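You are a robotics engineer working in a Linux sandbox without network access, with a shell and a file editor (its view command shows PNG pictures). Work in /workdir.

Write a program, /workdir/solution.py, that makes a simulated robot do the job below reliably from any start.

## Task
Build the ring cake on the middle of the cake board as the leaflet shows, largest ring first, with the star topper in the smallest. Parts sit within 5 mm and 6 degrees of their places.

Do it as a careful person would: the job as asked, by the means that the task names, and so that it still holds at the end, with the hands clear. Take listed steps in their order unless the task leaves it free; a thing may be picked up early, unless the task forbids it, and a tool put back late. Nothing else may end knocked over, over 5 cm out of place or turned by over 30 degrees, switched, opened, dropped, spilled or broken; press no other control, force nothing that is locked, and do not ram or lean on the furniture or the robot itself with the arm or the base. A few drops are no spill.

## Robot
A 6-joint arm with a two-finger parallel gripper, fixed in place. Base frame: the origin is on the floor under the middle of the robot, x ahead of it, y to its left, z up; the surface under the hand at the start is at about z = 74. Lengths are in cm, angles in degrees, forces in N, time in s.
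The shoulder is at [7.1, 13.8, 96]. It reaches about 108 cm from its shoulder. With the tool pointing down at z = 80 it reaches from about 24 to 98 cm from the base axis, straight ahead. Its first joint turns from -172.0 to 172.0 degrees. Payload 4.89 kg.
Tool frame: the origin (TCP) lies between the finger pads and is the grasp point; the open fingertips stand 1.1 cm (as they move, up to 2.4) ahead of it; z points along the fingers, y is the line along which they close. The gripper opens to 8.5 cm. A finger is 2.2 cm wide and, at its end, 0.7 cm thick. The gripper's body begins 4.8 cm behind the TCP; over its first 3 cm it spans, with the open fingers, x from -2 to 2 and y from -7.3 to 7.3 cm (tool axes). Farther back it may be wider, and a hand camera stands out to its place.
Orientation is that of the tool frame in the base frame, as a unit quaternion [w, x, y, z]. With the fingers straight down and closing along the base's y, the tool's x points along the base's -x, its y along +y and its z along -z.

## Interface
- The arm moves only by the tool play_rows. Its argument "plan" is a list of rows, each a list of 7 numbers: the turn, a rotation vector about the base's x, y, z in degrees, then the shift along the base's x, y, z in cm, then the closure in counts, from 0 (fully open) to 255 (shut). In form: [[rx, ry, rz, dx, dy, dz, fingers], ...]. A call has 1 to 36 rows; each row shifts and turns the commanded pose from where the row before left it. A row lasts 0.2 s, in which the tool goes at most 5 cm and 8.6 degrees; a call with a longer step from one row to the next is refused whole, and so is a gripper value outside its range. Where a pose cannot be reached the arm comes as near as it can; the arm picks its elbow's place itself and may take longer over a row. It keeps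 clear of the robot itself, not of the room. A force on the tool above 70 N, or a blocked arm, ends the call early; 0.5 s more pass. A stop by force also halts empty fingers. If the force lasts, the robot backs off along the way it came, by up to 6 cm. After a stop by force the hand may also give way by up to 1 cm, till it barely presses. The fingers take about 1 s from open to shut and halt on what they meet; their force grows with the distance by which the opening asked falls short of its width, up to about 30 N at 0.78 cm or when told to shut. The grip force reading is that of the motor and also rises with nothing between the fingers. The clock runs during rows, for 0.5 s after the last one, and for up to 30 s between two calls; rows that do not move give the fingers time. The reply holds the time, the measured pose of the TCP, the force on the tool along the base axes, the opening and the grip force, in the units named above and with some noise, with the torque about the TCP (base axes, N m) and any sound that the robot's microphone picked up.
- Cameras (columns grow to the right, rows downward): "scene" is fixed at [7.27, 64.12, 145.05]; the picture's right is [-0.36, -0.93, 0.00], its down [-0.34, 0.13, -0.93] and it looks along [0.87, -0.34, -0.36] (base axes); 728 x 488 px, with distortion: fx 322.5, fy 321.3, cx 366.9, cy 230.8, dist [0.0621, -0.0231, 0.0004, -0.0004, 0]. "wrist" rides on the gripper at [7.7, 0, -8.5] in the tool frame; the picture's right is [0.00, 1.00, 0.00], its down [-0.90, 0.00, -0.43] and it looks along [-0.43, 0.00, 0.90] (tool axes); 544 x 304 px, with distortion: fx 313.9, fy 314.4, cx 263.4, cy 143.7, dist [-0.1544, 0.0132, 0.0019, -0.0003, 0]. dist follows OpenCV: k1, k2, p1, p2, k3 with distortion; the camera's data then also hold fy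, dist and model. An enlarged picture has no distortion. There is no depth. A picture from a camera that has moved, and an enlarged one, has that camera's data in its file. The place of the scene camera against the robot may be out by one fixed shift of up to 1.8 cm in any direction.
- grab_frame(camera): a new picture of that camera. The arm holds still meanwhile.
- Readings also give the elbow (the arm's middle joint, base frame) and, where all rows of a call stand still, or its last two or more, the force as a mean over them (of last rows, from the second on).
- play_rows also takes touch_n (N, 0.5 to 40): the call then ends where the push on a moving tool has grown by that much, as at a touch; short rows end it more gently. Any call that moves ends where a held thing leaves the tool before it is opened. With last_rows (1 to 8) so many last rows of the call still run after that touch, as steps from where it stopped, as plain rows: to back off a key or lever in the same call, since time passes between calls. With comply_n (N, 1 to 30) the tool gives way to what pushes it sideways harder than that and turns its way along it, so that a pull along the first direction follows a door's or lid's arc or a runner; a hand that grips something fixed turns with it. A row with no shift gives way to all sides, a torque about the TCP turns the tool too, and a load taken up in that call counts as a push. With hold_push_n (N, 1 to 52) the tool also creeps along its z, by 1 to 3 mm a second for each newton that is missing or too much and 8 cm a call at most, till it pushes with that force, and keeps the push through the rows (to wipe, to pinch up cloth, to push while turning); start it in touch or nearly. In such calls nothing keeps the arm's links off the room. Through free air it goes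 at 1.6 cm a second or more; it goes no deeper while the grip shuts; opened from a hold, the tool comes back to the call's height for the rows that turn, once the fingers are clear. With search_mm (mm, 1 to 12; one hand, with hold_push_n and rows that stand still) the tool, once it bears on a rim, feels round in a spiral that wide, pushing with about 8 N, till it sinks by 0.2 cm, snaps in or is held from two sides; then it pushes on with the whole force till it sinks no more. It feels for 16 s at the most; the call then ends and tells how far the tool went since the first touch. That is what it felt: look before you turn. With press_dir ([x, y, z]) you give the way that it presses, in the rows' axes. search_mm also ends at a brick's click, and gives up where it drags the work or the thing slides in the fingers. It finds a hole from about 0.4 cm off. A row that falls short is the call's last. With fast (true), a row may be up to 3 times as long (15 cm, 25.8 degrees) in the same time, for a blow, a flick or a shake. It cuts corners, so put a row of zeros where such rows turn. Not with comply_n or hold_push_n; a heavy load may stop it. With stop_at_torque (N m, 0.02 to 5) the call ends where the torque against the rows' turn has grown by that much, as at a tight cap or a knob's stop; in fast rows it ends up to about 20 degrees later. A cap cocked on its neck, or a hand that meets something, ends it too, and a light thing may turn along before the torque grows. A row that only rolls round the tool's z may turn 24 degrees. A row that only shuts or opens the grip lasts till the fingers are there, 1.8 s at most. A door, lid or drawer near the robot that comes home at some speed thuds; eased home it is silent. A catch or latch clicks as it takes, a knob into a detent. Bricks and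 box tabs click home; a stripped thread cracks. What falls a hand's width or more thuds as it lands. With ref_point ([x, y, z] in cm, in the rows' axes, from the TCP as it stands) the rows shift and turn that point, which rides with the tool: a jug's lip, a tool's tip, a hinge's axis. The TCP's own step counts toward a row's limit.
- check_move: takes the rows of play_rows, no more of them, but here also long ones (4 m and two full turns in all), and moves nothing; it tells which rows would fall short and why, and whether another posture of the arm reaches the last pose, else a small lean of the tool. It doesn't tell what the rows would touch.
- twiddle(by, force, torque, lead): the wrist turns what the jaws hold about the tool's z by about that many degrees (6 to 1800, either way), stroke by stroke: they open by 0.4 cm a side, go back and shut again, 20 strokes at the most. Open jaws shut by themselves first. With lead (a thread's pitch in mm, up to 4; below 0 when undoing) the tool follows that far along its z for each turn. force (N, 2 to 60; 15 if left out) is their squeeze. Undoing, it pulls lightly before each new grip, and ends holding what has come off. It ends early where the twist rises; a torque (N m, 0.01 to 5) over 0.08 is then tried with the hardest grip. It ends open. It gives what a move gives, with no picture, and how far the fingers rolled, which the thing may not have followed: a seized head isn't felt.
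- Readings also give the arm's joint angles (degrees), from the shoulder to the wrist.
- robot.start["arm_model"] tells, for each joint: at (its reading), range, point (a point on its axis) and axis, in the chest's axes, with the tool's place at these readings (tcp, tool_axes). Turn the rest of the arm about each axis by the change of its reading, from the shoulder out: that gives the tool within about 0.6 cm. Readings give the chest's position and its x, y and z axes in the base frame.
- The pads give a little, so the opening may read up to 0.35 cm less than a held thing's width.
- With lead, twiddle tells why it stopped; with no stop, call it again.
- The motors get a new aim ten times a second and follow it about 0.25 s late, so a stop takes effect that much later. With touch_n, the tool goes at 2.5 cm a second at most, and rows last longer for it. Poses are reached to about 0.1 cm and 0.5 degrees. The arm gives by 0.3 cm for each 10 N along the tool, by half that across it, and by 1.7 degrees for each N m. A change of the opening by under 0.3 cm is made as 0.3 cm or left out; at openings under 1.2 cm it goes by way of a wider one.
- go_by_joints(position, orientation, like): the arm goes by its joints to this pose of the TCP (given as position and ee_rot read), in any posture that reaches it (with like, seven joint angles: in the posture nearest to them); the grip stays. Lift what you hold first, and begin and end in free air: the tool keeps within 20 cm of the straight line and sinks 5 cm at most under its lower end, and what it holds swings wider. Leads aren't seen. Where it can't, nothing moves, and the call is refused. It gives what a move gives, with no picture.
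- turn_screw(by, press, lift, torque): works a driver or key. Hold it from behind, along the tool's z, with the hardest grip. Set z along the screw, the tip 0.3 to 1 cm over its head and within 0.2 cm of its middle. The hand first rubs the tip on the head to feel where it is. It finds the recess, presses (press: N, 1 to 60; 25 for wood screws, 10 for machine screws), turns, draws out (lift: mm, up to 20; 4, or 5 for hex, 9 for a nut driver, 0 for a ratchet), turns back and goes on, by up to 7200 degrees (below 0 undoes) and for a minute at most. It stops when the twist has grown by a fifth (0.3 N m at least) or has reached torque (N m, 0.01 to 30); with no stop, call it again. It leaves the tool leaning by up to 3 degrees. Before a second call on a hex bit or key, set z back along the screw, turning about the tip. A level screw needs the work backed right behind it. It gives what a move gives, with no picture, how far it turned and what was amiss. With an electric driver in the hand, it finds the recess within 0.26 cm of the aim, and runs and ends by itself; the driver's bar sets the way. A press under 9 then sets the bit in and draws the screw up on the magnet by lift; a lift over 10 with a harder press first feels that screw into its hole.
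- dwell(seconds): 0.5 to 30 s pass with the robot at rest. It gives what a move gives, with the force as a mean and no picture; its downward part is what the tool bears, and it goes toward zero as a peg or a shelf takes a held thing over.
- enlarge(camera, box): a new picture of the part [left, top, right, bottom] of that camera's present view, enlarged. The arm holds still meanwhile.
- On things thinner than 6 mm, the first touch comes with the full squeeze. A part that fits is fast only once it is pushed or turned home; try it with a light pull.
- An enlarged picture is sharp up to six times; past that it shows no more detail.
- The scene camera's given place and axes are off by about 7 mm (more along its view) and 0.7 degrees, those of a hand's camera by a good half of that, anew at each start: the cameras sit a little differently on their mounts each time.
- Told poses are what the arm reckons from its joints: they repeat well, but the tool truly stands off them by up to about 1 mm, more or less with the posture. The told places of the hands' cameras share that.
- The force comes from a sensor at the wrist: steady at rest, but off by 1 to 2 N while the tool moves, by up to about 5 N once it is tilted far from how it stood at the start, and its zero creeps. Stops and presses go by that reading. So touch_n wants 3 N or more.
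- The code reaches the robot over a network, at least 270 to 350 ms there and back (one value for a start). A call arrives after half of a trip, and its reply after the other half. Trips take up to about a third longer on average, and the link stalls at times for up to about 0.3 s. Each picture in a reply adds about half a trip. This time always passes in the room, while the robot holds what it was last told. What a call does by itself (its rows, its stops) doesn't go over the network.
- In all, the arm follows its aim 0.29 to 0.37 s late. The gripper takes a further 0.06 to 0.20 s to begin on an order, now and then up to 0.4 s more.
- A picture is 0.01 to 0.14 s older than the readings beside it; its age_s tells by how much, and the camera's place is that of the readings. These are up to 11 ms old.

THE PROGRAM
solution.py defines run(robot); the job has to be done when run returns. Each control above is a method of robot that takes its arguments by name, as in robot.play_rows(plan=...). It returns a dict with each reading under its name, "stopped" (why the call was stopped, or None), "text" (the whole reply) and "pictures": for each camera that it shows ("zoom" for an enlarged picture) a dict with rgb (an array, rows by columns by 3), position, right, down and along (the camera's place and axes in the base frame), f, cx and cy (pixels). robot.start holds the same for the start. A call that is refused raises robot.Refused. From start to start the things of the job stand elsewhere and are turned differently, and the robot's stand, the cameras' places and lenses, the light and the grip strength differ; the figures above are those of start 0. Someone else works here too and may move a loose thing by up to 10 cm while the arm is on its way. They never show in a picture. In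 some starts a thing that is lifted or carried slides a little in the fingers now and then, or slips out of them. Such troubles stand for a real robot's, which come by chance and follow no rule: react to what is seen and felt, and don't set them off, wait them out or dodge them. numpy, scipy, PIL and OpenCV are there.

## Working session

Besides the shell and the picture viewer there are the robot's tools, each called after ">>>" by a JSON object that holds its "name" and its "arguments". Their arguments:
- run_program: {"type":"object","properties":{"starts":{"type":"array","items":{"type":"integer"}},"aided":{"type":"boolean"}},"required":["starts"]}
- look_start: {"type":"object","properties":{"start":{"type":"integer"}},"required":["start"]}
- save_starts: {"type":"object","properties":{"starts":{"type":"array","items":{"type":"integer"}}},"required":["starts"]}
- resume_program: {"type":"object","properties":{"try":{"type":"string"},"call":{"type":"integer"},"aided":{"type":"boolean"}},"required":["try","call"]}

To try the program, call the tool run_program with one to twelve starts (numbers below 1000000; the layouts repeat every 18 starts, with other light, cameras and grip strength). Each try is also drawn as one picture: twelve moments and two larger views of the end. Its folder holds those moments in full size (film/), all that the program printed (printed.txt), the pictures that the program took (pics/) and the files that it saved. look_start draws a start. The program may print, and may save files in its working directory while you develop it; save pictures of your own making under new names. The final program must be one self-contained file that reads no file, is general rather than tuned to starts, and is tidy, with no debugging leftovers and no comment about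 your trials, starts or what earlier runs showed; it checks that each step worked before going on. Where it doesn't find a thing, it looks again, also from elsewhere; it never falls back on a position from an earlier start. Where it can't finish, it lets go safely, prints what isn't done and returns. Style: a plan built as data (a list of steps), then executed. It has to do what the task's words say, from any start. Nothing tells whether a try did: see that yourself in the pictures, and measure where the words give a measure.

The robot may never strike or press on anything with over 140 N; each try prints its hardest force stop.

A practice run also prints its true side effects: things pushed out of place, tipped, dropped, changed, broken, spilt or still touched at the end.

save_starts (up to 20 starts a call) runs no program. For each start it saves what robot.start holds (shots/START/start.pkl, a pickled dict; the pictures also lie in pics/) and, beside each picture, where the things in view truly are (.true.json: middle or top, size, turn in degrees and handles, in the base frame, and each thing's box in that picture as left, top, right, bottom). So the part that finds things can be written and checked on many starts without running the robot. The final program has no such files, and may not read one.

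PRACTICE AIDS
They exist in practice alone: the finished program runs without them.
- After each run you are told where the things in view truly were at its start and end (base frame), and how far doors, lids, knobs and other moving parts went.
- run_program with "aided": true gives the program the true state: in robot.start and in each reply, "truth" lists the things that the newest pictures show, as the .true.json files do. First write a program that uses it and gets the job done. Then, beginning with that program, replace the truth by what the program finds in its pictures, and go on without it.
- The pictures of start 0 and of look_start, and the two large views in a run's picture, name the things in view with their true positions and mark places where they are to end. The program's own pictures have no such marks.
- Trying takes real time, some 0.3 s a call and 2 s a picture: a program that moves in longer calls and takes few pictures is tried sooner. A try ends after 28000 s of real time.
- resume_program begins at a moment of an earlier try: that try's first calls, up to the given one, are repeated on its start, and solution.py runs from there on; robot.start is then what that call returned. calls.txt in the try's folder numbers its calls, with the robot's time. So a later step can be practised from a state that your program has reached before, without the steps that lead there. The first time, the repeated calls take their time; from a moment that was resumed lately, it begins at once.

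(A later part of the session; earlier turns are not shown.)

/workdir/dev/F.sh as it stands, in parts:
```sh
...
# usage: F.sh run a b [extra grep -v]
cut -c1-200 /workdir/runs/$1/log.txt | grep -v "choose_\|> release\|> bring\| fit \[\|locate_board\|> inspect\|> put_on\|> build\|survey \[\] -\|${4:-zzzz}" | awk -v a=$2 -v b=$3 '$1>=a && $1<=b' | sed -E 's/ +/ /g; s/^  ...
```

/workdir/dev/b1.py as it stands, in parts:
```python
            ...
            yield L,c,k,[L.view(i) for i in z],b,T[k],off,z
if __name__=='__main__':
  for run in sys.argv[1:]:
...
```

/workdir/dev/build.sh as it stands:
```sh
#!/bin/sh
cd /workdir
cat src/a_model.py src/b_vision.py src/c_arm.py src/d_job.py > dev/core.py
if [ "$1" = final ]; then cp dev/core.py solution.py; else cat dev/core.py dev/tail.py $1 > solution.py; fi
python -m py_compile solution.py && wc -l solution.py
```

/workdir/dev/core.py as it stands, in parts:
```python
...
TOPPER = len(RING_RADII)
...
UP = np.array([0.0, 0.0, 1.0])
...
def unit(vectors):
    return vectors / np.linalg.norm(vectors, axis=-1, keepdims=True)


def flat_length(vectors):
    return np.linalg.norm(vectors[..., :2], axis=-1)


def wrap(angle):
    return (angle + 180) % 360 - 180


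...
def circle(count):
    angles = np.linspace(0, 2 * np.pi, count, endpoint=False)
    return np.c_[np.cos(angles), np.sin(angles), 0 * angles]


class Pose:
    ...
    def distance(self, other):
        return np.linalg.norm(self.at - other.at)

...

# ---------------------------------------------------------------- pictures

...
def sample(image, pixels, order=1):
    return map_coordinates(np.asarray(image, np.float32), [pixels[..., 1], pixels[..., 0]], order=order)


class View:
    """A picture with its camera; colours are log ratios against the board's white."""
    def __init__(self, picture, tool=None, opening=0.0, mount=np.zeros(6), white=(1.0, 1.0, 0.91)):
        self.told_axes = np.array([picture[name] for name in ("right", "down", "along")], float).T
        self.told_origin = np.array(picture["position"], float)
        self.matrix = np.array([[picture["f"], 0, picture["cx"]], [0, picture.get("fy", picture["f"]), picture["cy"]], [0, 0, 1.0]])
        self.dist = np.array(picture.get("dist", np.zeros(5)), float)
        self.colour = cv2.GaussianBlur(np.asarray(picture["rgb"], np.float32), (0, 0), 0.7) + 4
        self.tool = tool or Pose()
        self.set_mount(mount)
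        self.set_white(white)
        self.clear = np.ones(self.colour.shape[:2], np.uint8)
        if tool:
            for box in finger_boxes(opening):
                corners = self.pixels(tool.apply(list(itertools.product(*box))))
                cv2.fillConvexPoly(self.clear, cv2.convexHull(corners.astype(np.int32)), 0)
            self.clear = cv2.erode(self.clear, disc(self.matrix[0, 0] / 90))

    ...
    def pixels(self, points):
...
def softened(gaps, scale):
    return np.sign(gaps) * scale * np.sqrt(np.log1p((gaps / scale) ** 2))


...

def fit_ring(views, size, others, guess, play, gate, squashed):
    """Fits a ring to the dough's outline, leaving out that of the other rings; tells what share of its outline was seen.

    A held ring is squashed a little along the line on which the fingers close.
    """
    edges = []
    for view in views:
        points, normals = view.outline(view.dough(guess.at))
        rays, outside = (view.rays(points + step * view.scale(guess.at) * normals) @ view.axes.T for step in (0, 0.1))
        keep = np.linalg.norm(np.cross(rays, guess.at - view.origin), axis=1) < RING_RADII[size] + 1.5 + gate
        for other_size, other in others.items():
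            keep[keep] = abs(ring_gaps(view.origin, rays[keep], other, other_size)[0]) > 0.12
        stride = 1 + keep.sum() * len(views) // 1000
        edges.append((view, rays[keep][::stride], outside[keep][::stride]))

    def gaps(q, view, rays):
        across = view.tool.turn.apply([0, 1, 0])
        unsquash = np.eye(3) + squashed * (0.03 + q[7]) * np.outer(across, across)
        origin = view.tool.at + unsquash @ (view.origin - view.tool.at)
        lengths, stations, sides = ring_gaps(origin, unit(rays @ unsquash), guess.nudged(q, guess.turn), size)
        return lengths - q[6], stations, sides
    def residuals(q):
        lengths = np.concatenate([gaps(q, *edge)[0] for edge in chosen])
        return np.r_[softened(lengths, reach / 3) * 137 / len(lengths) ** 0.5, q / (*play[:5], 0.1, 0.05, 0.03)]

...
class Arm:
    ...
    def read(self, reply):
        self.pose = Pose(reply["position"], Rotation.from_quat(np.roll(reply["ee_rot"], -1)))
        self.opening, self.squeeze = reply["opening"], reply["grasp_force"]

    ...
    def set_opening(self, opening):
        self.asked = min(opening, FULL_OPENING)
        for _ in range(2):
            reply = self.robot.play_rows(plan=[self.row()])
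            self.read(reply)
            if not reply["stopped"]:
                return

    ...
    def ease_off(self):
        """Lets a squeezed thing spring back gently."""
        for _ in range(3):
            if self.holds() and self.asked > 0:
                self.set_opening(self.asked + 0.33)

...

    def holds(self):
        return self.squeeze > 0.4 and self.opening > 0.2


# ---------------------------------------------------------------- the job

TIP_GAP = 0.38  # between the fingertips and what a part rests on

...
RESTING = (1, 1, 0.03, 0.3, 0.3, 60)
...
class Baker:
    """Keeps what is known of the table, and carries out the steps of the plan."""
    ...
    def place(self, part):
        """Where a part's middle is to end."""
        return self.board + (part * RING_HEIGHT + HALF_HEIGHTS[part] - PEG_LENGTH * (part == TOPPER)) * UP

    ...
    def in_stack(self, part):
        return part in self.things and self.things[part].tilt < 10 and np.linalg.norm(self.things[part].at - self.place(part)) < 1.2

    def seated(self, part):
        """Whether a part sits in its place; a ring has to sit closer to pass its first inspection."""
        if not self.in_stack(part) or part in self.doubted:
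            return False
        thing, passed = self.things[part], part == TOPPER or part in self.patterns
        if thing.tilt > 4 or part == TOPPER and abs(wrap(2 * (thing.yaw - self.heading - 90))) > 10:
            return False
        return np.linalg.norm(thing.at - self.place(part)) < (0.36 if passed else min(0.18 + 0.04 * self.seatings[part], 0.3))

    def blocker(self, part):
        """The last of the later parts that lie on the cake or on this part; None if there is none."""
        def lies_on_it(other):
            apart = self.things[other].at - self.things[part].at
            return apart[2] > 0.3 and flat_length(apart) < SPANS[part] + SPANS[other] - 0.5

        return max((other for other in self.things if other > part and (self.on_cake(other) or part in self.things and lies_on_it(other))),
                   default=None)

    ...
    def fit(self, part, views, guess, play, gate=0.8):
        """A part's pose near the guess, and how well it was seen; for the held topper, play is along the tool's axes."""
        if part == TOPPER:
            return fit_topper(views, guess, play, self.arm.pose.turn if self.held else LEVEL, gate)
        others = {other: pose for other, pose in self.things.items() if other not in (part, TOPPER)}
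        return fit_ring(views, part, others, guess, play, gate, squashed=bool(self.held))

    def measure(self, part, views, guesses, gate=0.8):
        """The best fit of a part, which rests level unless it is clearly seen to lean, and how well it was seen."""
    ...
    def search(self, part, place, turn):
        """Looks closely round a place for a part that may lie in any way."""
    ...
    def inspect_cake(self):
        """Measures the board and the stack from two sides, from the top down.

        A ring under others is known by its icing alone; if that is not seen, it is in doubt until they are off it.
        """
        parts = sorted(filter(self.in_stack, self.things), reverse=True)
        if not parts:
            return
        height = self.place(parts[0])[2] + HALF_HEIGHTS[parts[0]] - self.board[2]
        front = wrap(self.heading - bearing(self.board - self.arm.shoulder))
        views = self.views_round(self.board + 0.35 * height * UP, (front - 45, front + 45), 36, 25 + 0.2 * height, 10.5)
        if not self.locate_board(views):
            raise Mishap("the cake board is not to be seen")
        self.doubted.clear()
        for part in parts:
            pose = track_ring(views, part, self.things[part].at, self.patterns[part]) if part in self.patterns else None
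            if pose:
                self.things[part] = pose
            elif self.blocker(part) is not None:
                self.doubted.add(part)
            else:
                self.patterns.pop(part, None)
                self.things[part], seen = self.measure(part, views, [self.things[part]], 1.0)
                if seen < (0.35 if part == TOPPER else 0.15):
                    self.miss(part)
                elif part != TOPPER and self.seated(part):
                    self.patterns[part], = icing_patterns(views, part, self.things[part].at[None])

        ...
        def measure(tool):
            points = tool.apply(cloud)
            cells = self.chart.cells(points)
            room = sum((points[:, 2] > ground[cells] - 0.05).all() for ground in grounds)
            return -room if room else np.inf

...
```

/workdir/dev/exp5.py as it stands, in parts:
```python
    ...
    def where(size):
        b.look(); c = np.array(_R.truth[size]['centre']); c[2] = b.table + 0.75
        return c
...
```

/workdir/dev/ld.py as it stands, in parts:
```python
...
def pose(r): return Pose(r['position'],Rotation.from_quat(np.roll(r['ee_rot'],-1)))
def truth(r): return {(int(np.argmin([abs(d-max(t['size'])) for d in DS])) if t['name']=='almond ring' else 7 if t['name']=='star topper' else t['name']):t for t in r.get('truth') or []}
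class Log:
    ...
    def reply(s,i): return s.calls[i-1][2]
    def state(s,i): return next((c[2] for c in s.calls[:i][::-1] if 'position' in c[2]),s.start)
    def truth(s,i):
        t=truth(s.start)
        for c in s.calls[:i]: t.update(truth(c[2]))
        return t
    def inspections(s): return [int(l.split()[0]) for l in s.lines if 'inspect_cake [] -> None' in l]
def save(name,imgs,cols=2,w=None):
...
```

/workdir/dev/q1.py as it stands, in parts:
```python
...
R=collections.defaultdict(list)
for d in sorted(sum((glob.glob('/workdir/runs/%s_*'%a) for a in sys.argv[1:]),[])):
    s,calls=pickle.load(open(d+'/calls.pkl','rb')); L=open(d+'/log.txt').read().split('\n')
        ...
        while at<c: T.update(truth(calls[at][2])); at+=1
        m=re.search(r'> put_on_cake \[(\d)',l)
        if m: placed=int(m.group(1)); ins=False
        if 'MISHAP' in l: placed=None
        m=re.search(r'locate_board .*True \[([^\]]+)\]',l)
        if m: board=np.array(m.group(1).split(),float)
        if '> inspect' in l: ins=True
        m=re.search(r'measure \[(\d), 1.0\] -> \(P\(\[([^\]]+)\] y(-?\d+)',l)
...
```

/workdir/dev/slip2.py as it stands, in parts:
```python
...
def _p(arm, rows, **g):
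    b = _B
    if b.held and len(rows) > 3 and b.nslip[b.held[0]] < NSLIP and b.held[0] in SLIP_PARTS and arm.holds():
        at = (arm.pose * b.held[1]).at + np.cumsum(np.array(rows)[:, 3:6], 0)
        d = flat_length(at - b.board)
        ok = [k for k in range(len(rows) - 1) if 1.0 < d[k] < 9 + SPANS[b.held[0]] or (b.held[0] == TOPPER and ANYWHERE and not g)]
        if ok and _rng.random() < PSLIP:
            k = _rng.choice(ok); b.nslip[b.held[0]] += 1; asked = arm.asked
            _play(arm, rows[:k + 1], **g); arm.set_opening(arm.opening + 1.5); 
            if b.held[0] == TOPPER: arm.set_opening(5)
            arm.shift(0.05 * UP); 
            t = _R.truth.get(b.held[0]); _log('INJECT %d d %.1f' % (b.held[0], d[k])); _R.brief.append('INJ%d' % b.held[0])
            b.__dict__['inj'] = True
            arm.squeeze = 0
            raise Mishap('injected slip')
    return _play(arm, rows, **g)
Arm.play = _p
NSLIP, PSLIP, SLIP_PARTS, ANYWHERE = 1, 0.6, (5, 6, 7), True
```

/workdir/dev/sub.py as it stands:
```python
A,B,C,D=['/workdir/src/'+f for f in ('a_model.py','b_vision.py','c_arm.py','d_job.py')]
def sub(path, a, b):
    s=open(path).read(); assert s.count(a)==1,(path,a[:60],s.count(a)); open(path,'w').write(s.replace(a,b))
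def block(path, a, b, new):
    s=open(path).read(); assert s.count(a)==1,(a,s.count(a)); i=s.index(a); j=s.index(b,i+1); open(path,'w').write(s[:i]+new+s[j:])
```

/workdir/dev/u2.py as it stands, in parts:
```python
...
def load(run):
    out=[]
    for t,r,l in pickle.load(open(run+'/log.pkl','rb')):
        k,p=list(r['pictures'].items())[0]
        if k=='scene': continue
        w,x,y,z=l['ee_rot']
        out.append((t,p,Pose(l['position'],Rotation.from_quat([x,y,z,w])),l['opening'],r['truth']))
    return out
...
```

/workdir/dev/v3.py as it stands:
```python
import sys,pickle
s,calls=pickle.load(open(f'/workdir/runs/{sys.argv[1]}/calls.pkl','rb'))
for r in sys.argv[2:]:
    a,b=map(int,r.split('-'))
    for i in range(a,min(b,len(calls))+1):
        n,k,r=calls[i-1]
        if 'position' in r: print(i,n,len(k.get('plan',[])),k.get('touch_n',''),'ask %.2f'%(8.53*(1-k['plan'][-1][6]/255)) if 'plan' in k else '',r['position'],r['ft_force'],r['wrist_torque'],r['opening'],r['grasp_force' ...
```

View /workdir/pics/a.png

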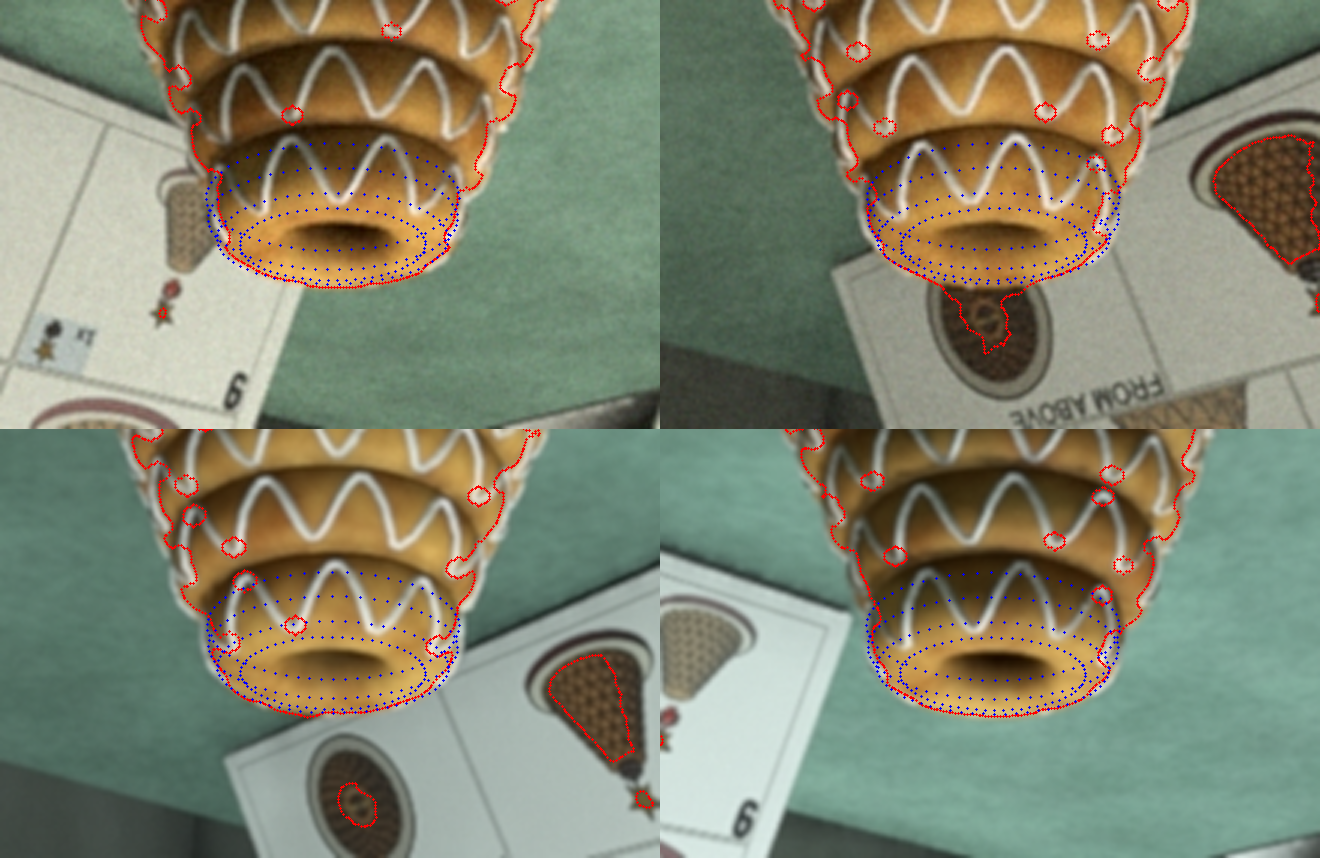

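```bash
cd /workdir/dev && cat > q3.py <<'E'
from ld import *
import glob,re
out=[]
for d in sorted(sum((glob.glob('/workdir/runs/%s_*'%a) for a in sys.argv[1:]),[])):
    L=Log(d.split('/')[-1]); placed=None; ins=False; seat=None
    for l in L.lines:
        if not l.strip() or not l.split()[0].isdigit(): continue
        c=int(l.split()[0])
        m=re.search(r'> put_on_cake \[(\d)',l)
        if m: placed=int(m.group(1)); ins=False
        if 'MISHAP' in l: placed=None
        m=re.search(r'> release \[P\(\[([^\]]+)\]',l)
        if m: seat=np.array(m.group(1).split(),float)
        m=re.search(r'locate_board .*True \[([^\]]+)\]',l)
        if m: board=np.array(m.group(1).split(),float)
        if '> inspect' in l: ins=True
        if 'inspect_cake [] ->' in l and placed is not None and ins:
            T=L.truth(c); z=[q for q in L.zooms if q<=c][-2:]
            tr={k:np.r_[(np.array(T[k]['centre'])-T['cake board']['centre'])[:2]+board[:2],board[2]+.75+1.5*k] for k in range(placed+1)}
            if placed<7: out.append((d[14:],c,placed,board,seat,tr,[(list(L.reply(i)['pictures'].values())[-1],L.state(i)['position'],L.state(i)['ee_rot'],L.state(i)['opening'],L.mount,L.white) for i in z]))
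            placed=None
pickle.dump(out,open('tops.pkl','wb')); print(len(out))
E
python q3.py 020 023 026; ls -la tops.pkl
cat > q4.py <<'E'
from ld import *
import core,collections
D=pickle.load(open('tops.pkl','rb'))
def views(vs): return [View(p,pose({'position':a,'ee_rot':r}),o,m,w) for p,a,r,o,m,w in vs]
def bench(name,fit,sizes=(1,3,4,5,6),offs=(0,)):
    R=collections.defaultdict(list); rng=np.random.default_rng(0)
    for run,c,k,board,seat,tr,vs in D:
        if k not in sizes: continue
        V=views(vs); oth={j:Pose(tr[j]) for j in range(k)}
        for o in offs:
            g=Pose(seat+o*circle(12)[rng.integers(12)])
            p,s=fit(V,k,oth,g,RESTING,1.0,False); R[k].append((*(p.at-tr[k])[:2],s,*(seat-tr[k])[:2]))
    print(name,' | '.join('%d: %s s%.2f'%(k,np.percentile(np.linalg.norm(np.array(v)[:,:2],axis=1),[50,90,100]),np.min(np.array(v)[:,2])) for k,v in sorted(R.items())),flush=True)
    return R
if __name__=='__main__':
    R=bench('base',fit_ring)
    print('hand',' | '.join('%d: %s'%(k,np.percentile(np.linalg.norm(np.array(v)[:,3:5],axis=1),[50,90,100])) for k,v in sorted(R.items())))
    import inspect
    src=inspect.getsource(fit_ring)
    for name,new in (('in/3','softened(lengths, np.where(lengths < 0, reach / 9, reach / 3))'),('w.4','softened(lengths, reach / 3) * np.where(lengths < 0, 0.4, 1)'),('both','softened(lengths, np.where(lengths < 0, 0.04, reach / 2))')):
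        ns=dict(core.__dict__); exec(src.replace('softened(lengths, reach / 3)',new),ns); bench(name,ns['fit_ring'])
E
time python q4.py
```

```text
182
-rw-r--r-- 1 agent agent 182614242 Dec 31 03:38 tops.pkl
base 1: [0.11 0.15 0.19] s0.40 | 3: [0.06 0.13 0.21] s0.23 | 4: [0.08 0.14 0.19] s0.22 | 5: [0.07 0.14 0.28] s0.23 | 6: [0.11 0.31 0.35] s0.19
hand 1: [0.09 0.15 0.16] | 3: [0.1  0.13 0.22] | 4: [0.1  0.15 0.18] | 5: [0.11 0.2  0.25] | 6: [0.15 0.33 0.47]
in/3 1: [0.2  0.33 0.62] s0.23 | 3: [0.11 0.22 0.31] s0.21 | 4: [0.11 0.22 0.29] s0.20 | 5: [0.13 0.25 0.28] s0.19 | 6: [0.19 0.34 0.44] s0.12
w.4 1: [0.21 0.34 0.82] s0.20 | 3: [0.11 0.22 0.3 ] s0.20 | 4: [0.12 0.21 0.28] s0.19 | 5: [0.13 0.23 0.27] s0.17 | 6: [0.21 0.33 0.44] s0.12
both 1: [0.77 0.92 0.96] s0.19 | 3: [0.1  0.24 0.31] s0.20 | 4: [0.12 0.24 0.3 ] s0.18 | 5: [0.14 0.24 0.3 ] s0.18 | 6: [0.22 0.46 0.77] s0.06
real	0m49.864s
user	0m49.397s
sys	0m0.346s
```

```bash
cd /workdir/dev && cat > q5.py <<'E'
from q4 import *
import inspect
src=inspect.getsource(fit_ring)
def variant(lim,play):
    ns=dict(core.__dict__)
    s=src.replace("        stride = 1 +","        keep &= ((outside - rays) @ UP) / np.linalg.norm(outside - rays, axis=1) > %s\n        stride = 1 +"%lim)
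    exec(s,ns)
    return lambda V,k,o,g,pl,gate,sq: ns['fit_ring'](V,k,o,g,play,gate,sq)
for lim,play in ((-2,(1,1,.3,.3,.3,60)),(0.2,RESTING),(0.35,RESTING),(0.35,(1,1,.3,.3,.3,60)),(0.5,(1,1,.3,.3,.3,60))):
    R=bench('%s %s'%(lim,play[2]),variant(lim,play),(3,4,5,6))
E
python q5.py
cat > q6.py <<'E'
from q4 import *
def hole(V,g,k):
    steps=np.linspace(-.6,.6,49); A=[];b=[]
    for v in V:
        side=unit(np.cross(g-v.origin,UP)); ahead=np.cross(UP,side)
        pts=g+0.55*UP+np.linspace(-1.6,1.6,65)[:,None,None]*side+np.linspace(-.9,.9,19)[None,:,None]*ahead
        l=sample(v.light,v.pixels(pts)); w=np.maximum(np.percentile(l,80)-0.5-l,0)
        A.append(side[:2]); b.append((w.sum(1)@np.linspace(-1.6,1.6,65))/max(w.sum(),1e-6))
    return g+np.r_[np.linalg.solve(A,b),0]
R=bench('hole',lambda V,k,o,g,*a:(Pose(hole(V,hole(V,g.at,k),k)),1),(6,))
print(np.array(R[6])[:,:2].T)
E
python q6.py
```

```text
-2 0.3 3: [0.06 0.11 0.22] s0.25 | 4: [0.09 0.14 0.2 ] s0.24 | 5: [0.07 0.14 0.3 ] s0.25 | 6: [0.1  0.3  0.36] s0.20
0.2 0.03 3: [0.06 0.1  0.17] s0.22 | 4: [0.07 0.12 0.15] s0.21 | 5: [0.07 0.13 0.19] s0.21 | 6: [0.09 0.14 0.17] s0.18
0.35 0.03 3: [0.06 0.1  0.18] s0.22 | 4: [0.07 0.12 0.15] s0.21 | 5: [0.07 0.14 0.19] s0.20 | 6: [0.08 0.12 0.19] s0.17
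0.35 0.3 3: [0.07 0.11 0.19] s0.24 | 4: [0.08 0.13 0.15] s0.24 | 5: [0.07 0.14 0.19] s0.23 | 6: [0.09 0.14 0.17] s0.19
0.5 0.3 3: [0.06 0.11 0.19] s0.23 | 4: [0.08 0.15 0.18] s0.22 | 5: [0.07 0.14 0.21] s0.20 | 6: [0.09 0.16 0.18] s0.18
hole 6: [0.32 0.39 0.45] s1.00
[[ 0.12  0.18 -0.04 -0.09  0.04 -0.13 -0.03 -0.01  0.   -0.   -0.11 -0.1  -0.04  0.22 -0.02 -0.02 -0.02  0.    0.24 -0.03 -0.01  0.04  0.01 -0.01 -0.01 -0.07 -0.14 -0.11 -0.13 -0.06]
 [ 0.2   0.25  0.34  0.36  0.38  0.32  0.27  0.39  0.36  0.3   0.25  0.36  0.27  0.19  0.26  0.37  0.3   0.34  0.15  0.31  0.29  0.33  0.18  0.25  0.34  0.27  0.32  0.35  0.43  0.43]]
```

```bash
cd /workdir/dev && cat > e3.py <<'E'
from sub import *
sub(B,'def fit_ring(views, size, others, guess, play, gate, squashed):','def fit_ring(views, size, others, guess, play, gate, squashed, stacked):')
sub(B,'''    A held ring is squashed a little along the line on which the fingers close.
''','''    A held ring is squashed a little along the line on which the fingers close.
    A stacked ring is seen from the side, where icing breaks up its flanks, so only its upper outline counts.
''')
sub(B,'''        stride = 1 +''','''        if stacked:
            keep &= unit(outside - rays)[:, 2] > 0.25
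        stride = 1 +''')
sub(D,'squashed=bool(self.held))','squashed=bool(self.held), stacked=self.in_stack(part))')
E
python e3.py; cd ..; dev/build.sh; cd dev; cat > q7.py <<'E'
from q4 import *
R=collections.defaultdict(list); rng=np.random.default_rng(1)
for run,c,k,board,seat,tr,vs in D[::2]:
    V=views(vs); b=Baker.__new__(Baker); b.board=board; b.held=None
    b.things={j:Pose(tr[j]) for j in range(k+1)}
    for o in (0,0.6):
        b.things[k]=Pose(seat+o*circle(12)[rng.integers(12)]); p,s=b.measure(k,V,[b.things[k]],1.0); R[k,o].append((flat_length(p.at-tr[k]),s,p.tilt))
    b.things[k]=Pose(tr[k])
    if k<6:
        b.things[k+1]=Pose(b.place(k+1)); p,s=b.measure(k+1,V,[b.things[k+1]],1.0); R[k+1,'absent'].append((p.distance(b.things[k+1]),s,p.tilt))
for key in sorted(R,key=str):
    v=np.array(R[key]); print(key,len(v),'err',np.percentile(v[:,0],[0,50,100]),'seen',np.percentile(v[:,1],[0,50,100]),'tilt %.0f'%v[:,2].max())
E
python q7.py
```

```text
1404 solution.py
(0, 0) 14 err [0.01 0.06 0.11] seen [0.43 0.47 0.49] tilt 1
(0, 0.6) 14 err [0.01 0.06 0.11] seen [0.43 0.47 0.49] tilt 1
(1, 'absent') 14 err [0.   0.18 2.49] seen [0.   0.04 0.06] tilt 20
(1, 0) 13 err [0.03 0.09 0.15] seen [0.38 0.42 0.44] tilt 1
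(1, 0.6) 13 err [0.03 0.1  0.15] seen [0.39 0.42 0.44] tilt 1
(2, 'absent') 13 err [0.   0.   2.12] seen [0.  0.  0.1] tilt 15
(2, 0) 14 err [0.01 0.06 0.1 ] seen [0.32 0.36 0.39] tilt 1
(2, 0.6) 14 err [0.01 0.07 0.1 ] seen [0.32 0.36 0.39] tilt 1
(3, 'absent') 14 err [0.   0.   1.04] seen [0.   0.   0.08] tilt 20
(3, 0) 11 err [0.02 0.06 0.17] seen [0.23 0.26 0.27] tilt 0
(3, 0.6) 11 err [0.02 0.06 0.17] seen [0.23 0.26 0.27] tilt 0
(4, 'absent') 11 err [0.  0.  3.2] seen [0.  0.  0.1] tilt 26
(4, 0) 14 err [0.02 0.05 0.16] seen [0.24 0.26 0.28] tilt 0
(4, 0.6) 14 err [0.02 0.05 0.16] seen [0.24 0.26 0.28] tilt 0
(5, 'absent') 14 err [0.   0.   1.23] seen [0.   0.   0.06] tilt 13
(5, 0) 11 err [0.04 0.07 0.19] seen [0.21 0.24 0.27] tilt 0
(5, 0.6) 11 err [0.04 0.07 0.19] seen [0.21 0.24 0.27] tilt 0
(6, 'absent') 11 err [0.   0.   1.66] seen [0.   0.   0.07] tilt 39
(6, 0) 14 err [0.02 0.06 0.16] seen [0.18 0.23 0.26] tilt 0
(6, 0.6) 14 err [0.02 0.06 0.16] seen [0.18 0.23 0.26] tilt 0
```

```bash
cd /workdir && F() { cut -c1-210 runs/$1/log.txt | awk -v a=$2 -v b=$3 '$1>=a && $1<=b' | grep "measure_held\|lower \|choose_grip\|truth \|pinch\|MISHAP\|!!\|measure \[[0-6], 1" | sed -E 's/ +/ /g; s/^ ?([0-9]+) [0-9]+/\1/; s/([0-9]\.[0-9]{2})[0-9]+/\1/g; s/\[\] -> //; s/-> (None|True) //' | cut -c1-140; }; F 026_start30 294 425; echo; F 026_start32 380 570; echo;  F 026_start30 973 990
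```

```text
294 measure [5, 1.0] -> (P([78.99 -9.24 76.47] y-178 t36.6), 0.35) 
301 choose_grip [5] -> Grip(tool=P([1.75 1.77 2.35] y105 t30.0), width=2.3, opening=3.15, force=3) 
305 truth 1 [82.3, -17.0, 77.4] yaw 24.0 tilt 0
305 truth 5 [78.9, -9.1, 76.5] yaw 165.0 tilt 38
306 truth 5 [78.7, -9.1, 76.5] yaw 167.0 tilt 37
307 truth 2 [82.3, -17.0, 78.9] yaw 70.0 tilt 0
307 truth 3 [82.3, -17.0, 80.4] yaw 0.0 tilt 0
307 truth 5 [78.7, -9.2, 76.6] yaw 167.0 tilt 37
308 truth 5 [78.7, -9.1, 76.5] yaw 167.0 tilt 37
309 truth 4 [82.3, -17.0, 81.9] yaw 123.0 tilt 0
309 truth 5 [78.7, -9.2, 76.5] yaw 167.0 tilt 37
310 truth 5 [78.8, -9.1, 76.5] yaw 166.0 tilt 37
311 truth 1 [82.4, -17.0, 77.4] yaw 24.0 tilt 0
311 truth 5 [78.7, -9.2, 76.6] yaw 166.0 tilt 37
312 truth 5 [78.8, -9.1, 76.5] yaw 165.0 tilt 37
313 truth 1 [82.4, -17.1, 77.4] yaw 24.0 tilt 0
313 truth 5 [78.7, -9.2, 76.5] yaw 165.0 tilt 37
314 truth 5 [78.8, -9.1, 76.5] yaw 165.0 tilt 36
315 truth 2 [82.4, -17.0, 78.9] yaw 70.0 tilt 0
315 truth 5 [78.8, -9.2, 76.5] yaw 164.0 tilt 37
316 truth 3 [82.3, -17.1, 80.4] yaw 0.0 tilt 0
316 truth 5 [78.8, -9.1, 76.5] yaw 164.0 tilt 36
317 truth 2 [82.4, -17.1, 78.9] yaw 69.0 tilt 0
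317 truth 3 [82.4, -17.1, 80.4] yaw 0.0 tilt 0
317 truth 4 [82.4, -17.0, 81.9] yaw 123.0 tilt 0
317 truth 5 [78.8, -9.2, 76.5] yaw 162.0 tilt 37
318 truth 4 [82.4, -17.1, 81.9] yaw 123.0 tilt 0
318 truth 5 [78.8, -9.1, 76.5] yaw 162.0 tilt 36
319 truth 5 [78.8, -9.2, 76.5] yaw 162.0 tilt 36
321 truth 1 [82.4, -17.2, 77.4] yaw 24.0 tilt 0
322 truth 5 [78.8, -9.1, 76.5] yaw 159.0 tilt 35
323 truth 5 [78.8, -9.2, 76.5] yaw 158.0 tilt 36
327 truth 5 [78.9, -9.2, 76.5] yaw 157.0 tilt 36
329 truth 5 [78.8, -9.2, 76.5] yaw 157.0 tilt 36
331 truth 3 [82.4, -17.2, 80.4] yaw 0.0 tilt 0
331 truth 5 [78.9, -9.3, 76.5] yaw 156.0 tilt 37
335 truth 2 [82.4, -17.2, 78.9] yaw 69.0 tilt 0
336 truth 5 [78.9, -9.3, 76.6] yaw 155.0 tilt 37
337 truth 1 [82.4, -17.3, 77.4] yaw 23.0 tilt 0
337 truth 4 [82.4, -17.2, 81.9] yaw 123.0 tilt 0
337 truth 5 [78.9, -9.3, 76.6] yaw 153.0 tilt 38
338 truth 5 [78.9, -9.3, 76.5] yaw 153.0 tilt 38
341 truth 1 [82.5, -17.3, 77.4] yaw 23.0 tilt 0
343 truth cake board [82.3, -17.0, 74.6] yaw -90.0 tilt 0
343 truth 1 [82.5, -17.5, 77.4] yaw 23.0 tilt 0
343 truth 2 [82.5, -17.3, 78.9] yaw 69.0 tilt 0
343 truth 3 [82.5, -17.4, 80.4] yaw -1.0 tilt 0
343 truth 4 [82.5, -17.3, 81.9] yaw 123.0 tilt 0
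343 truth 5 [79.1, -9.5, 76.5] yaw 149.0 tilt 38
344 truth 1 [82.6, -17.5, 77.4] yaw 23.0 tilt 0
344 truth 2 [82.5, -17.4, 78.9] yaw 69.0 tilt 0
345 MISHAP in pinch: the fingers found nothing to hold
386 measure [5, 1.0] -> (P([79.13 -9.67 76.43] y-140 t33.7), 0.36) 
393 choose_grip [5] -> Grip(tool=P([2.15 1.26 2.35] y90 t30.0), width=2.3, opening=3.15, force=3) 
397 truth 1 [82.6, -17.6, 77.4] yaw 23.0 tilt 0
397 truth 2 [82.6, -17.4, 78.9] yaw 69.0 tilt 0
397 truth 3 [82.5, -17.5, 80.4] yaw -1.0 tilt 0
397 truth 4 [82.5, -17.4, 81.9] yaw 123.0 tilt 0
397 truth 5 [79.2, -9.5, 76.5] yaw 149.0 tilt 37
398 truth 2 [82.6, -17.5, 78.9] yaw 69.0 tilt 0
398 truth 3 [82.6, -17.5, 80.4] yaw -1.0 tilt 0
398 truth 4 [82.5, -17.5, 81.9] yaw 123.0 tilt 0
398 truth 5 [79.1, -9.6, 76.5] yaw 147.0 tilt 37
399 truth 1 [82.7, -17.7, 77.4] yaw 23.0 tilt 0
399 truth 2 [82.6, -17.6, 78.9] yaw 69.0 tilt 0
399 truth 3 [82.6, -17.6, 80.4] yaw -1.0 tilt 0
399 truth 4 [82.6, -17.5, 81.9] yaw 123.0 tilt 0
399 truth 5 [79.2, -9.7, 76.5] yaw 145.0 tilt 37
402 truth 5 [79.1, -9.6, 76.4] yaw 144.0 tilt 36
403 truth 1 [82.7, -17.8, 77.4] yaw 23.0 tilt 0
403 truth 2 [82.6, -17.7, 78.9] yaw 69.0 tilt 0
403 truth 3 [82.6, -17.7, 80.4] yaw -1.0 tilt 0
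403 truth 4 [82.6, -17.6, 81.9] yaw 122.0 tilt 0
403 truth 5 [79.2, -9.7, 76.4] yaw 141.0 tilt 36
404 truth 5 [79.2, -9.6, 76.4] yaw 141.0 tilt 34
405 truth 1 [82.7, -17.9, 77.4] yaw 22.0 tilt 0
405 truth 2 [82.7, -17.7, 78.9] yaw 68.0 tilt 0
405 truth 4 [82.6, -17.7, 81.9] yaw 122.0 tilt 0
405 truth 5 [79.1, -9.7, 76.4] yaw 141.0 tilt 34
406 truth 5 [79.2, -9.6, 76.3] yaw 140.0 tilt 32
407 truth 0 [82.4, -17.1, 75.9] yaw 1.0 tilt 0
407 truth 1 [82.8, -18.0, 77.4] yaw 22.0 tilt 0
407 truth 2 [82.7, -17.8, 78.9] yaw 68.0 tilt 0
407 truth 3 [82.7, -17.8, 80.4] yaw -1.0 tilt 0
407 truth 4 [82.7, -17.7, 81.9] yaw 122.0 tilt 0
407 truth 5 [79.3, -9.7, 76.4] yaw 137.0 tilt 33
408 truth 4 [82.7, -17.8, 81.9] yaw 122.0 tilt 0
408 truth 5 [79.3, -9.6, 76.3] yaw 135.0 tilt 31
409 truth 5 [79.3, -9.7, 76.3] yaw 135.0 tilt 32
411 truth 1 [82.8, -18.1, 77.4] yaw 22.0 tilt 0
411 truth 2 [82.7, -17.9, 78.9] yaw 68.0 tilt 0
411 truth 3 [82.7, -17.9, 80.4] yaw -1.0 tilt 0
411 truth 5 [79.4, -9.8, 76.3] yaw 134.0 tilt 33
412 truth 5 [79.4, -9.8, 76.4] yaw 133.0 tilt 33
417 truth 2 [82.8, -17.9, 78.9] yaw 68.0 tilt 0
417 truth 4 [82.7, -17.9, 81.9] yaw 122.0 tilt 0
417 truth 5 [79.5, -9.8, 76.4] yaw 131.0 tilt 33
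421 truth 0 [82.4, -17.2, 75.9] yaw 1.0 tilt 0
421 truth 5 [79.5, -9.8, 76.4] yaw 130.0 tilt 34
422 truth 1 [82.9, -18.2, 77.4] yaw 22.0 tilt 0
422 truth 2 [82.8, -18.0, 78.9] yaw 68.0 tilt 0
422 truth 3 [82.8, -18.0, 80.4] yaw -1.0 tilt 0
422 truth 5 [79.5, -9.9, 76.4] yaw 130.0 tilt 34
424 truth 5 [79.6, -9.9, 76.4] yaw 130.0 tilt 34

381 measure [6, 1.0] -> (P([62.47 -4.68 76.55] y-98 t74.3), 0.21) 
388 choose_grip [6] -> Grip(tool=P([0. 1.41 2.02] y90 t40.0), width=5.35, opening=6.8, force=1) 
394 truth 6 [62.6, -4.7, 76.8] yaw -177.0 tilt 75
402 truth 6 [62.1, -4.4, 75.5] yaw 179.0 tilt 19
426 truth 6 [62.0, -4.4, 75.5] yaw 179.0 tilt 19
426 MISHAP in pinch: the fingers found nothing to hold
467 measure [6, 1.0] -> (P([62.07 -4.48 75.45] y-21 t12.0), 0.32) 
474 choose_grip [6] -> Grip(tool=P([0.37 0.1 1.98] y15 t10.0), width=5.35, opening=6.8, force=1) 
488 pinch [5.35, 1] (5.15, 5.17, 1.3)
489 MISHAP in check_hold: the part slipped out of the fingers
531 measure [6, 1.0] -> (P([61.97 -4.41 75.46] y-117 t21.8), 0.32) 
538 choose_grip [6] -> Grip(tool=P([-0.19 0.72 2.07] y105 t20.0), width=5.35, opening=6.8, force=1) 
556 truth 6 [62.0, -4.3, 75.5] yaw 179.0 tilt 19
562 pinch [5.35, 1] (4.95, 5.02, 1.3)
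563 truth 6 [62.0, -4.3, 75.5] yaw 179.0 tilt 18
563 MISHAP in check_hold: the part slipped out of the fingers

973 measure [5, 1.0] -> (P([ 82.38 -17.23 83.33] y-0 t0.1), 0.24) 
973 choose_grip [6] -> Grip(tool=P([0. 0. 1.82] y-15 t0.0), width=5.35, opening=6.8, force=1) 
985 truth 6 [62.0, -11.6, 74.8] yaw -174.0 tilt 0
985 pinch [5.35, 1] (5.25, 5.28, 1.2)
986 truth 6 [61.9, -11.5, 77.2] yaw -174.0 tilt 0
986 MISHAP in check_hold: the part slipped out of the fingers
987 truth 6 [61.9, -11.5, 74.7] yaw -175.0 tilt 0
```

```bash
cd /workdir/dev && python v3.py 026_start30 980-988 | cut -c1-120; cat > p2.py <<'E'
import sys,pickle,glob,re
for d in sorted(glob.glob('/workdir/runs/02[036]_*')):
    s,calls=pickle.load(open(d+'/calls.pkl','rb')); L=open(d+'/log.txt').read().split('\n')
    for e in [int(l.split()[0]) for l in L if ' pinch [5.35' in l][:1]:
        ask=calls[e-1][1]['plan'][-1][6]; f=[]
        for n,k,r in calls[e-1:e+14]:
            if 'plan' in k:
                if abs(k['plan'][-1][6]-ask)>.01: break
                f.append(r['grasp_force'])
        print(d[14:],[calls[i][2].get('grasp_force') for i in (e-7,e-5,e-3)],f)
E
python p2.py
```

```text
980 play_rows 1  ask 5.71 [62.0, -11.59, 76.38] [0.5, -0.3, 0.7] [0.06, 0.08, 0.02] 5.72 0.0 
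981 play_rows 1  ask 5.35 [62.0, -11.59, 76.38] [0.6, -0.5, 0.6] [0.09, 0.09, 0.02] 5.32 0.0 
982 play_rows 1  ask 5.66 [62.0, -11.59, 76.38] [0.4, -0.3, 0.6] [0.07, 0.08, 0.02] 5.64 0.1 
983 play_rows 1  ask 5.30 [62.0, -11.59, 76.38] [0.5, -0.5, 0.4] [0.09, 0.08, 0.02] 5.32 0.1 
984 play_rows 1  ask 5.61 [62.0, -11.59, 76.38] [0.5, -0.6, 0.5] [0.11, 0.09, 0.02] 5.64 0.0 
985 play_rows 1  ask 5.25 [62.0, -11.59, 76.38] [0.5, -0.7, 0.4] [0.11, 0.06, 0.02] 5.28 1.2 
986 play_rows 5  ask 5.25 [61.96, -11.57, 78.84] [1.5, 0.1, -0.6] [0.03, 0.22, 0.01] 5.28 0.4 
987 play_rows 1  ask 6.28 [61.93, -11.57, 78.91] [1.5, -0.2, -0.6] [0.07, 0.22, 0.0] 6.28 0.0 
988 play_rows 3  ask 6.28 [61.94, -11.58, 80.86] [1.6, 0.0, 0.1] [0.02, 0.24, 0.0] 6.28 0.0 
020_start10 [0.2, 0.0, 0.0] [1.2, 1.4, 1.3, 1.5, 1.5, 0.8]
020_start12 [0.6, 0.8, 1.0] [1.4, 1.1, 1.2, 0.8, 0.9, 1.0]
020_start13 [None, 0.0, 0.0] [1.6, 1.0, 1.2, 1.4, 0.4]
020_start15 [None, 0.0, 0.1] [1.2, 1.2, 0.8, 1.2, 1.4]
020_start17 [0.1, 0.7, 0.1] [2.1, 1.8, 1.3, 1.8, 1.6]
020_start2 [0.2, 0.9, 0.8] [2.1, 1.3, 1.3, 2.4, 2.0]
020_start4 [0.0, 1.1, 0.6] [2.1, 1.2, 1.5, 1.5, 1.3, 1.7]
020_start8 [0.1, 0.1, 0.1] [1.3, 0.8, 1.3, 1.3, 1.4]
023_start19 [0.1, 0.1, 0.0] [1.5, 1.3, 1.1, 1.4, 1.7, 1.6, 1.4]
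023_start20 [0.0, 0.0, 1.1] [1.2, 0.9, 1.0, 1.4, 1.2]
023_start21 [0.0, 0.7, 0.1] [1.2, 1.2, 1.5, 1.6, 1.1, 1.4]
023_start23 [None, 0.9, 0.1] [1.3, 1.0, 1.7, 1.6, 0.8]
023_start24 [0.1, 0.6, 0.1] [1.8, 1.4, 1.0, 1.6, 1.2]
023_start26 [0.6, 1.0, 0.9] [2.3, 2.3, 2.1, 0.1]
023_start28 [0.1, 0.3, 0.1] [1.5, 1.2, 1.7, 1.7, 1.3, 1.7]
026_start22 [0.0, 0.9, 0.5] [1.4, 2.0, 0.7, 1.7, 1.5]
026_start25 [0.1, 0.8, 0.4] [1.2, 1.7, 1.3, 1.5, 1.5]
026_start27 [0.0, 0.2, 0.2] [1.4, 0.5, 1.9, 1.2, 1.1, 0.9]
026_start29 [None, 0.1, 0.1] [1.6, 0.7, 1.0, 1.3]
026_start30 [None, 0.0, 0.1] [1.2, 0.4]
026_start31 [0.6, 0.2, 0.9] [1.5, 1.7, 1.7, 1.3, 1.5, 1.3, 1.9]
026_start32 [None, 0.0, 0.1] [1.4, 1.5, 1.0, 1.7]
026_start33 [None, 0.2, 0.0] [1.2, 1.2, 1.1, 0.9, 1.3]
```

```bash
cd /workdir/dev && cat > e4.py <<'E'
from sub import *
sub(C,'if self.holds() and self.asked > 0:','if self.squeeze > 0.4 and self.asked > 0:')
sub(C,'''    def holds(self):
        return self.squeeze > 0.4 and self.opening > 0.2
''','''    def holds(self):
        """Whether the fingers press on something; a faint reading is taken again."""
        for _ in range(2):
            if self.squeeze < 0.5:
                self.set_opening(self.asked)
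        return self.squeeze >= 0.5 and self.opening > 0.2
''')
sub(D,'(0.35 if part == TOPPER else 0.15)','(0.35 if part == TOPPER else 0.14)')
block(D,'    def seated(self','    def blocker','''    def seated(self, part):
        """Whether a part sits in its place; a ring has to sit closer to pass its first inspection."""
        if not self.in_stack(part) or part in self.doubted or self.things[part].tilt > 4:
            return False
        off = np.linalg.norm(self.things[part].at - self.place(part))
        if part == TOPPER:
            return off < 0.38 and self.seatings[part] > 0 and abs(wrap(2 * (self.things[part].yaw - self.heading - 90))) < 24
        return off < (0.36 if part in self.patterns else min(0.18 + 0.04 * self.seatings[part], 0.3))

''')
E
python e4.py; cd ..; sed 's/= 1, 0.6, (5, 6, 7), True/= 1, 1.0, (7,), False/; s/1.0 < d\[k\] < 9 + SPANS\[b.held\[0\]\]/0.8 < d[k] < 12/' dev/slip2.py > dev/slip3.py; dev/build.sh dev/slip3.py
```

```text
1436 solution.py
```

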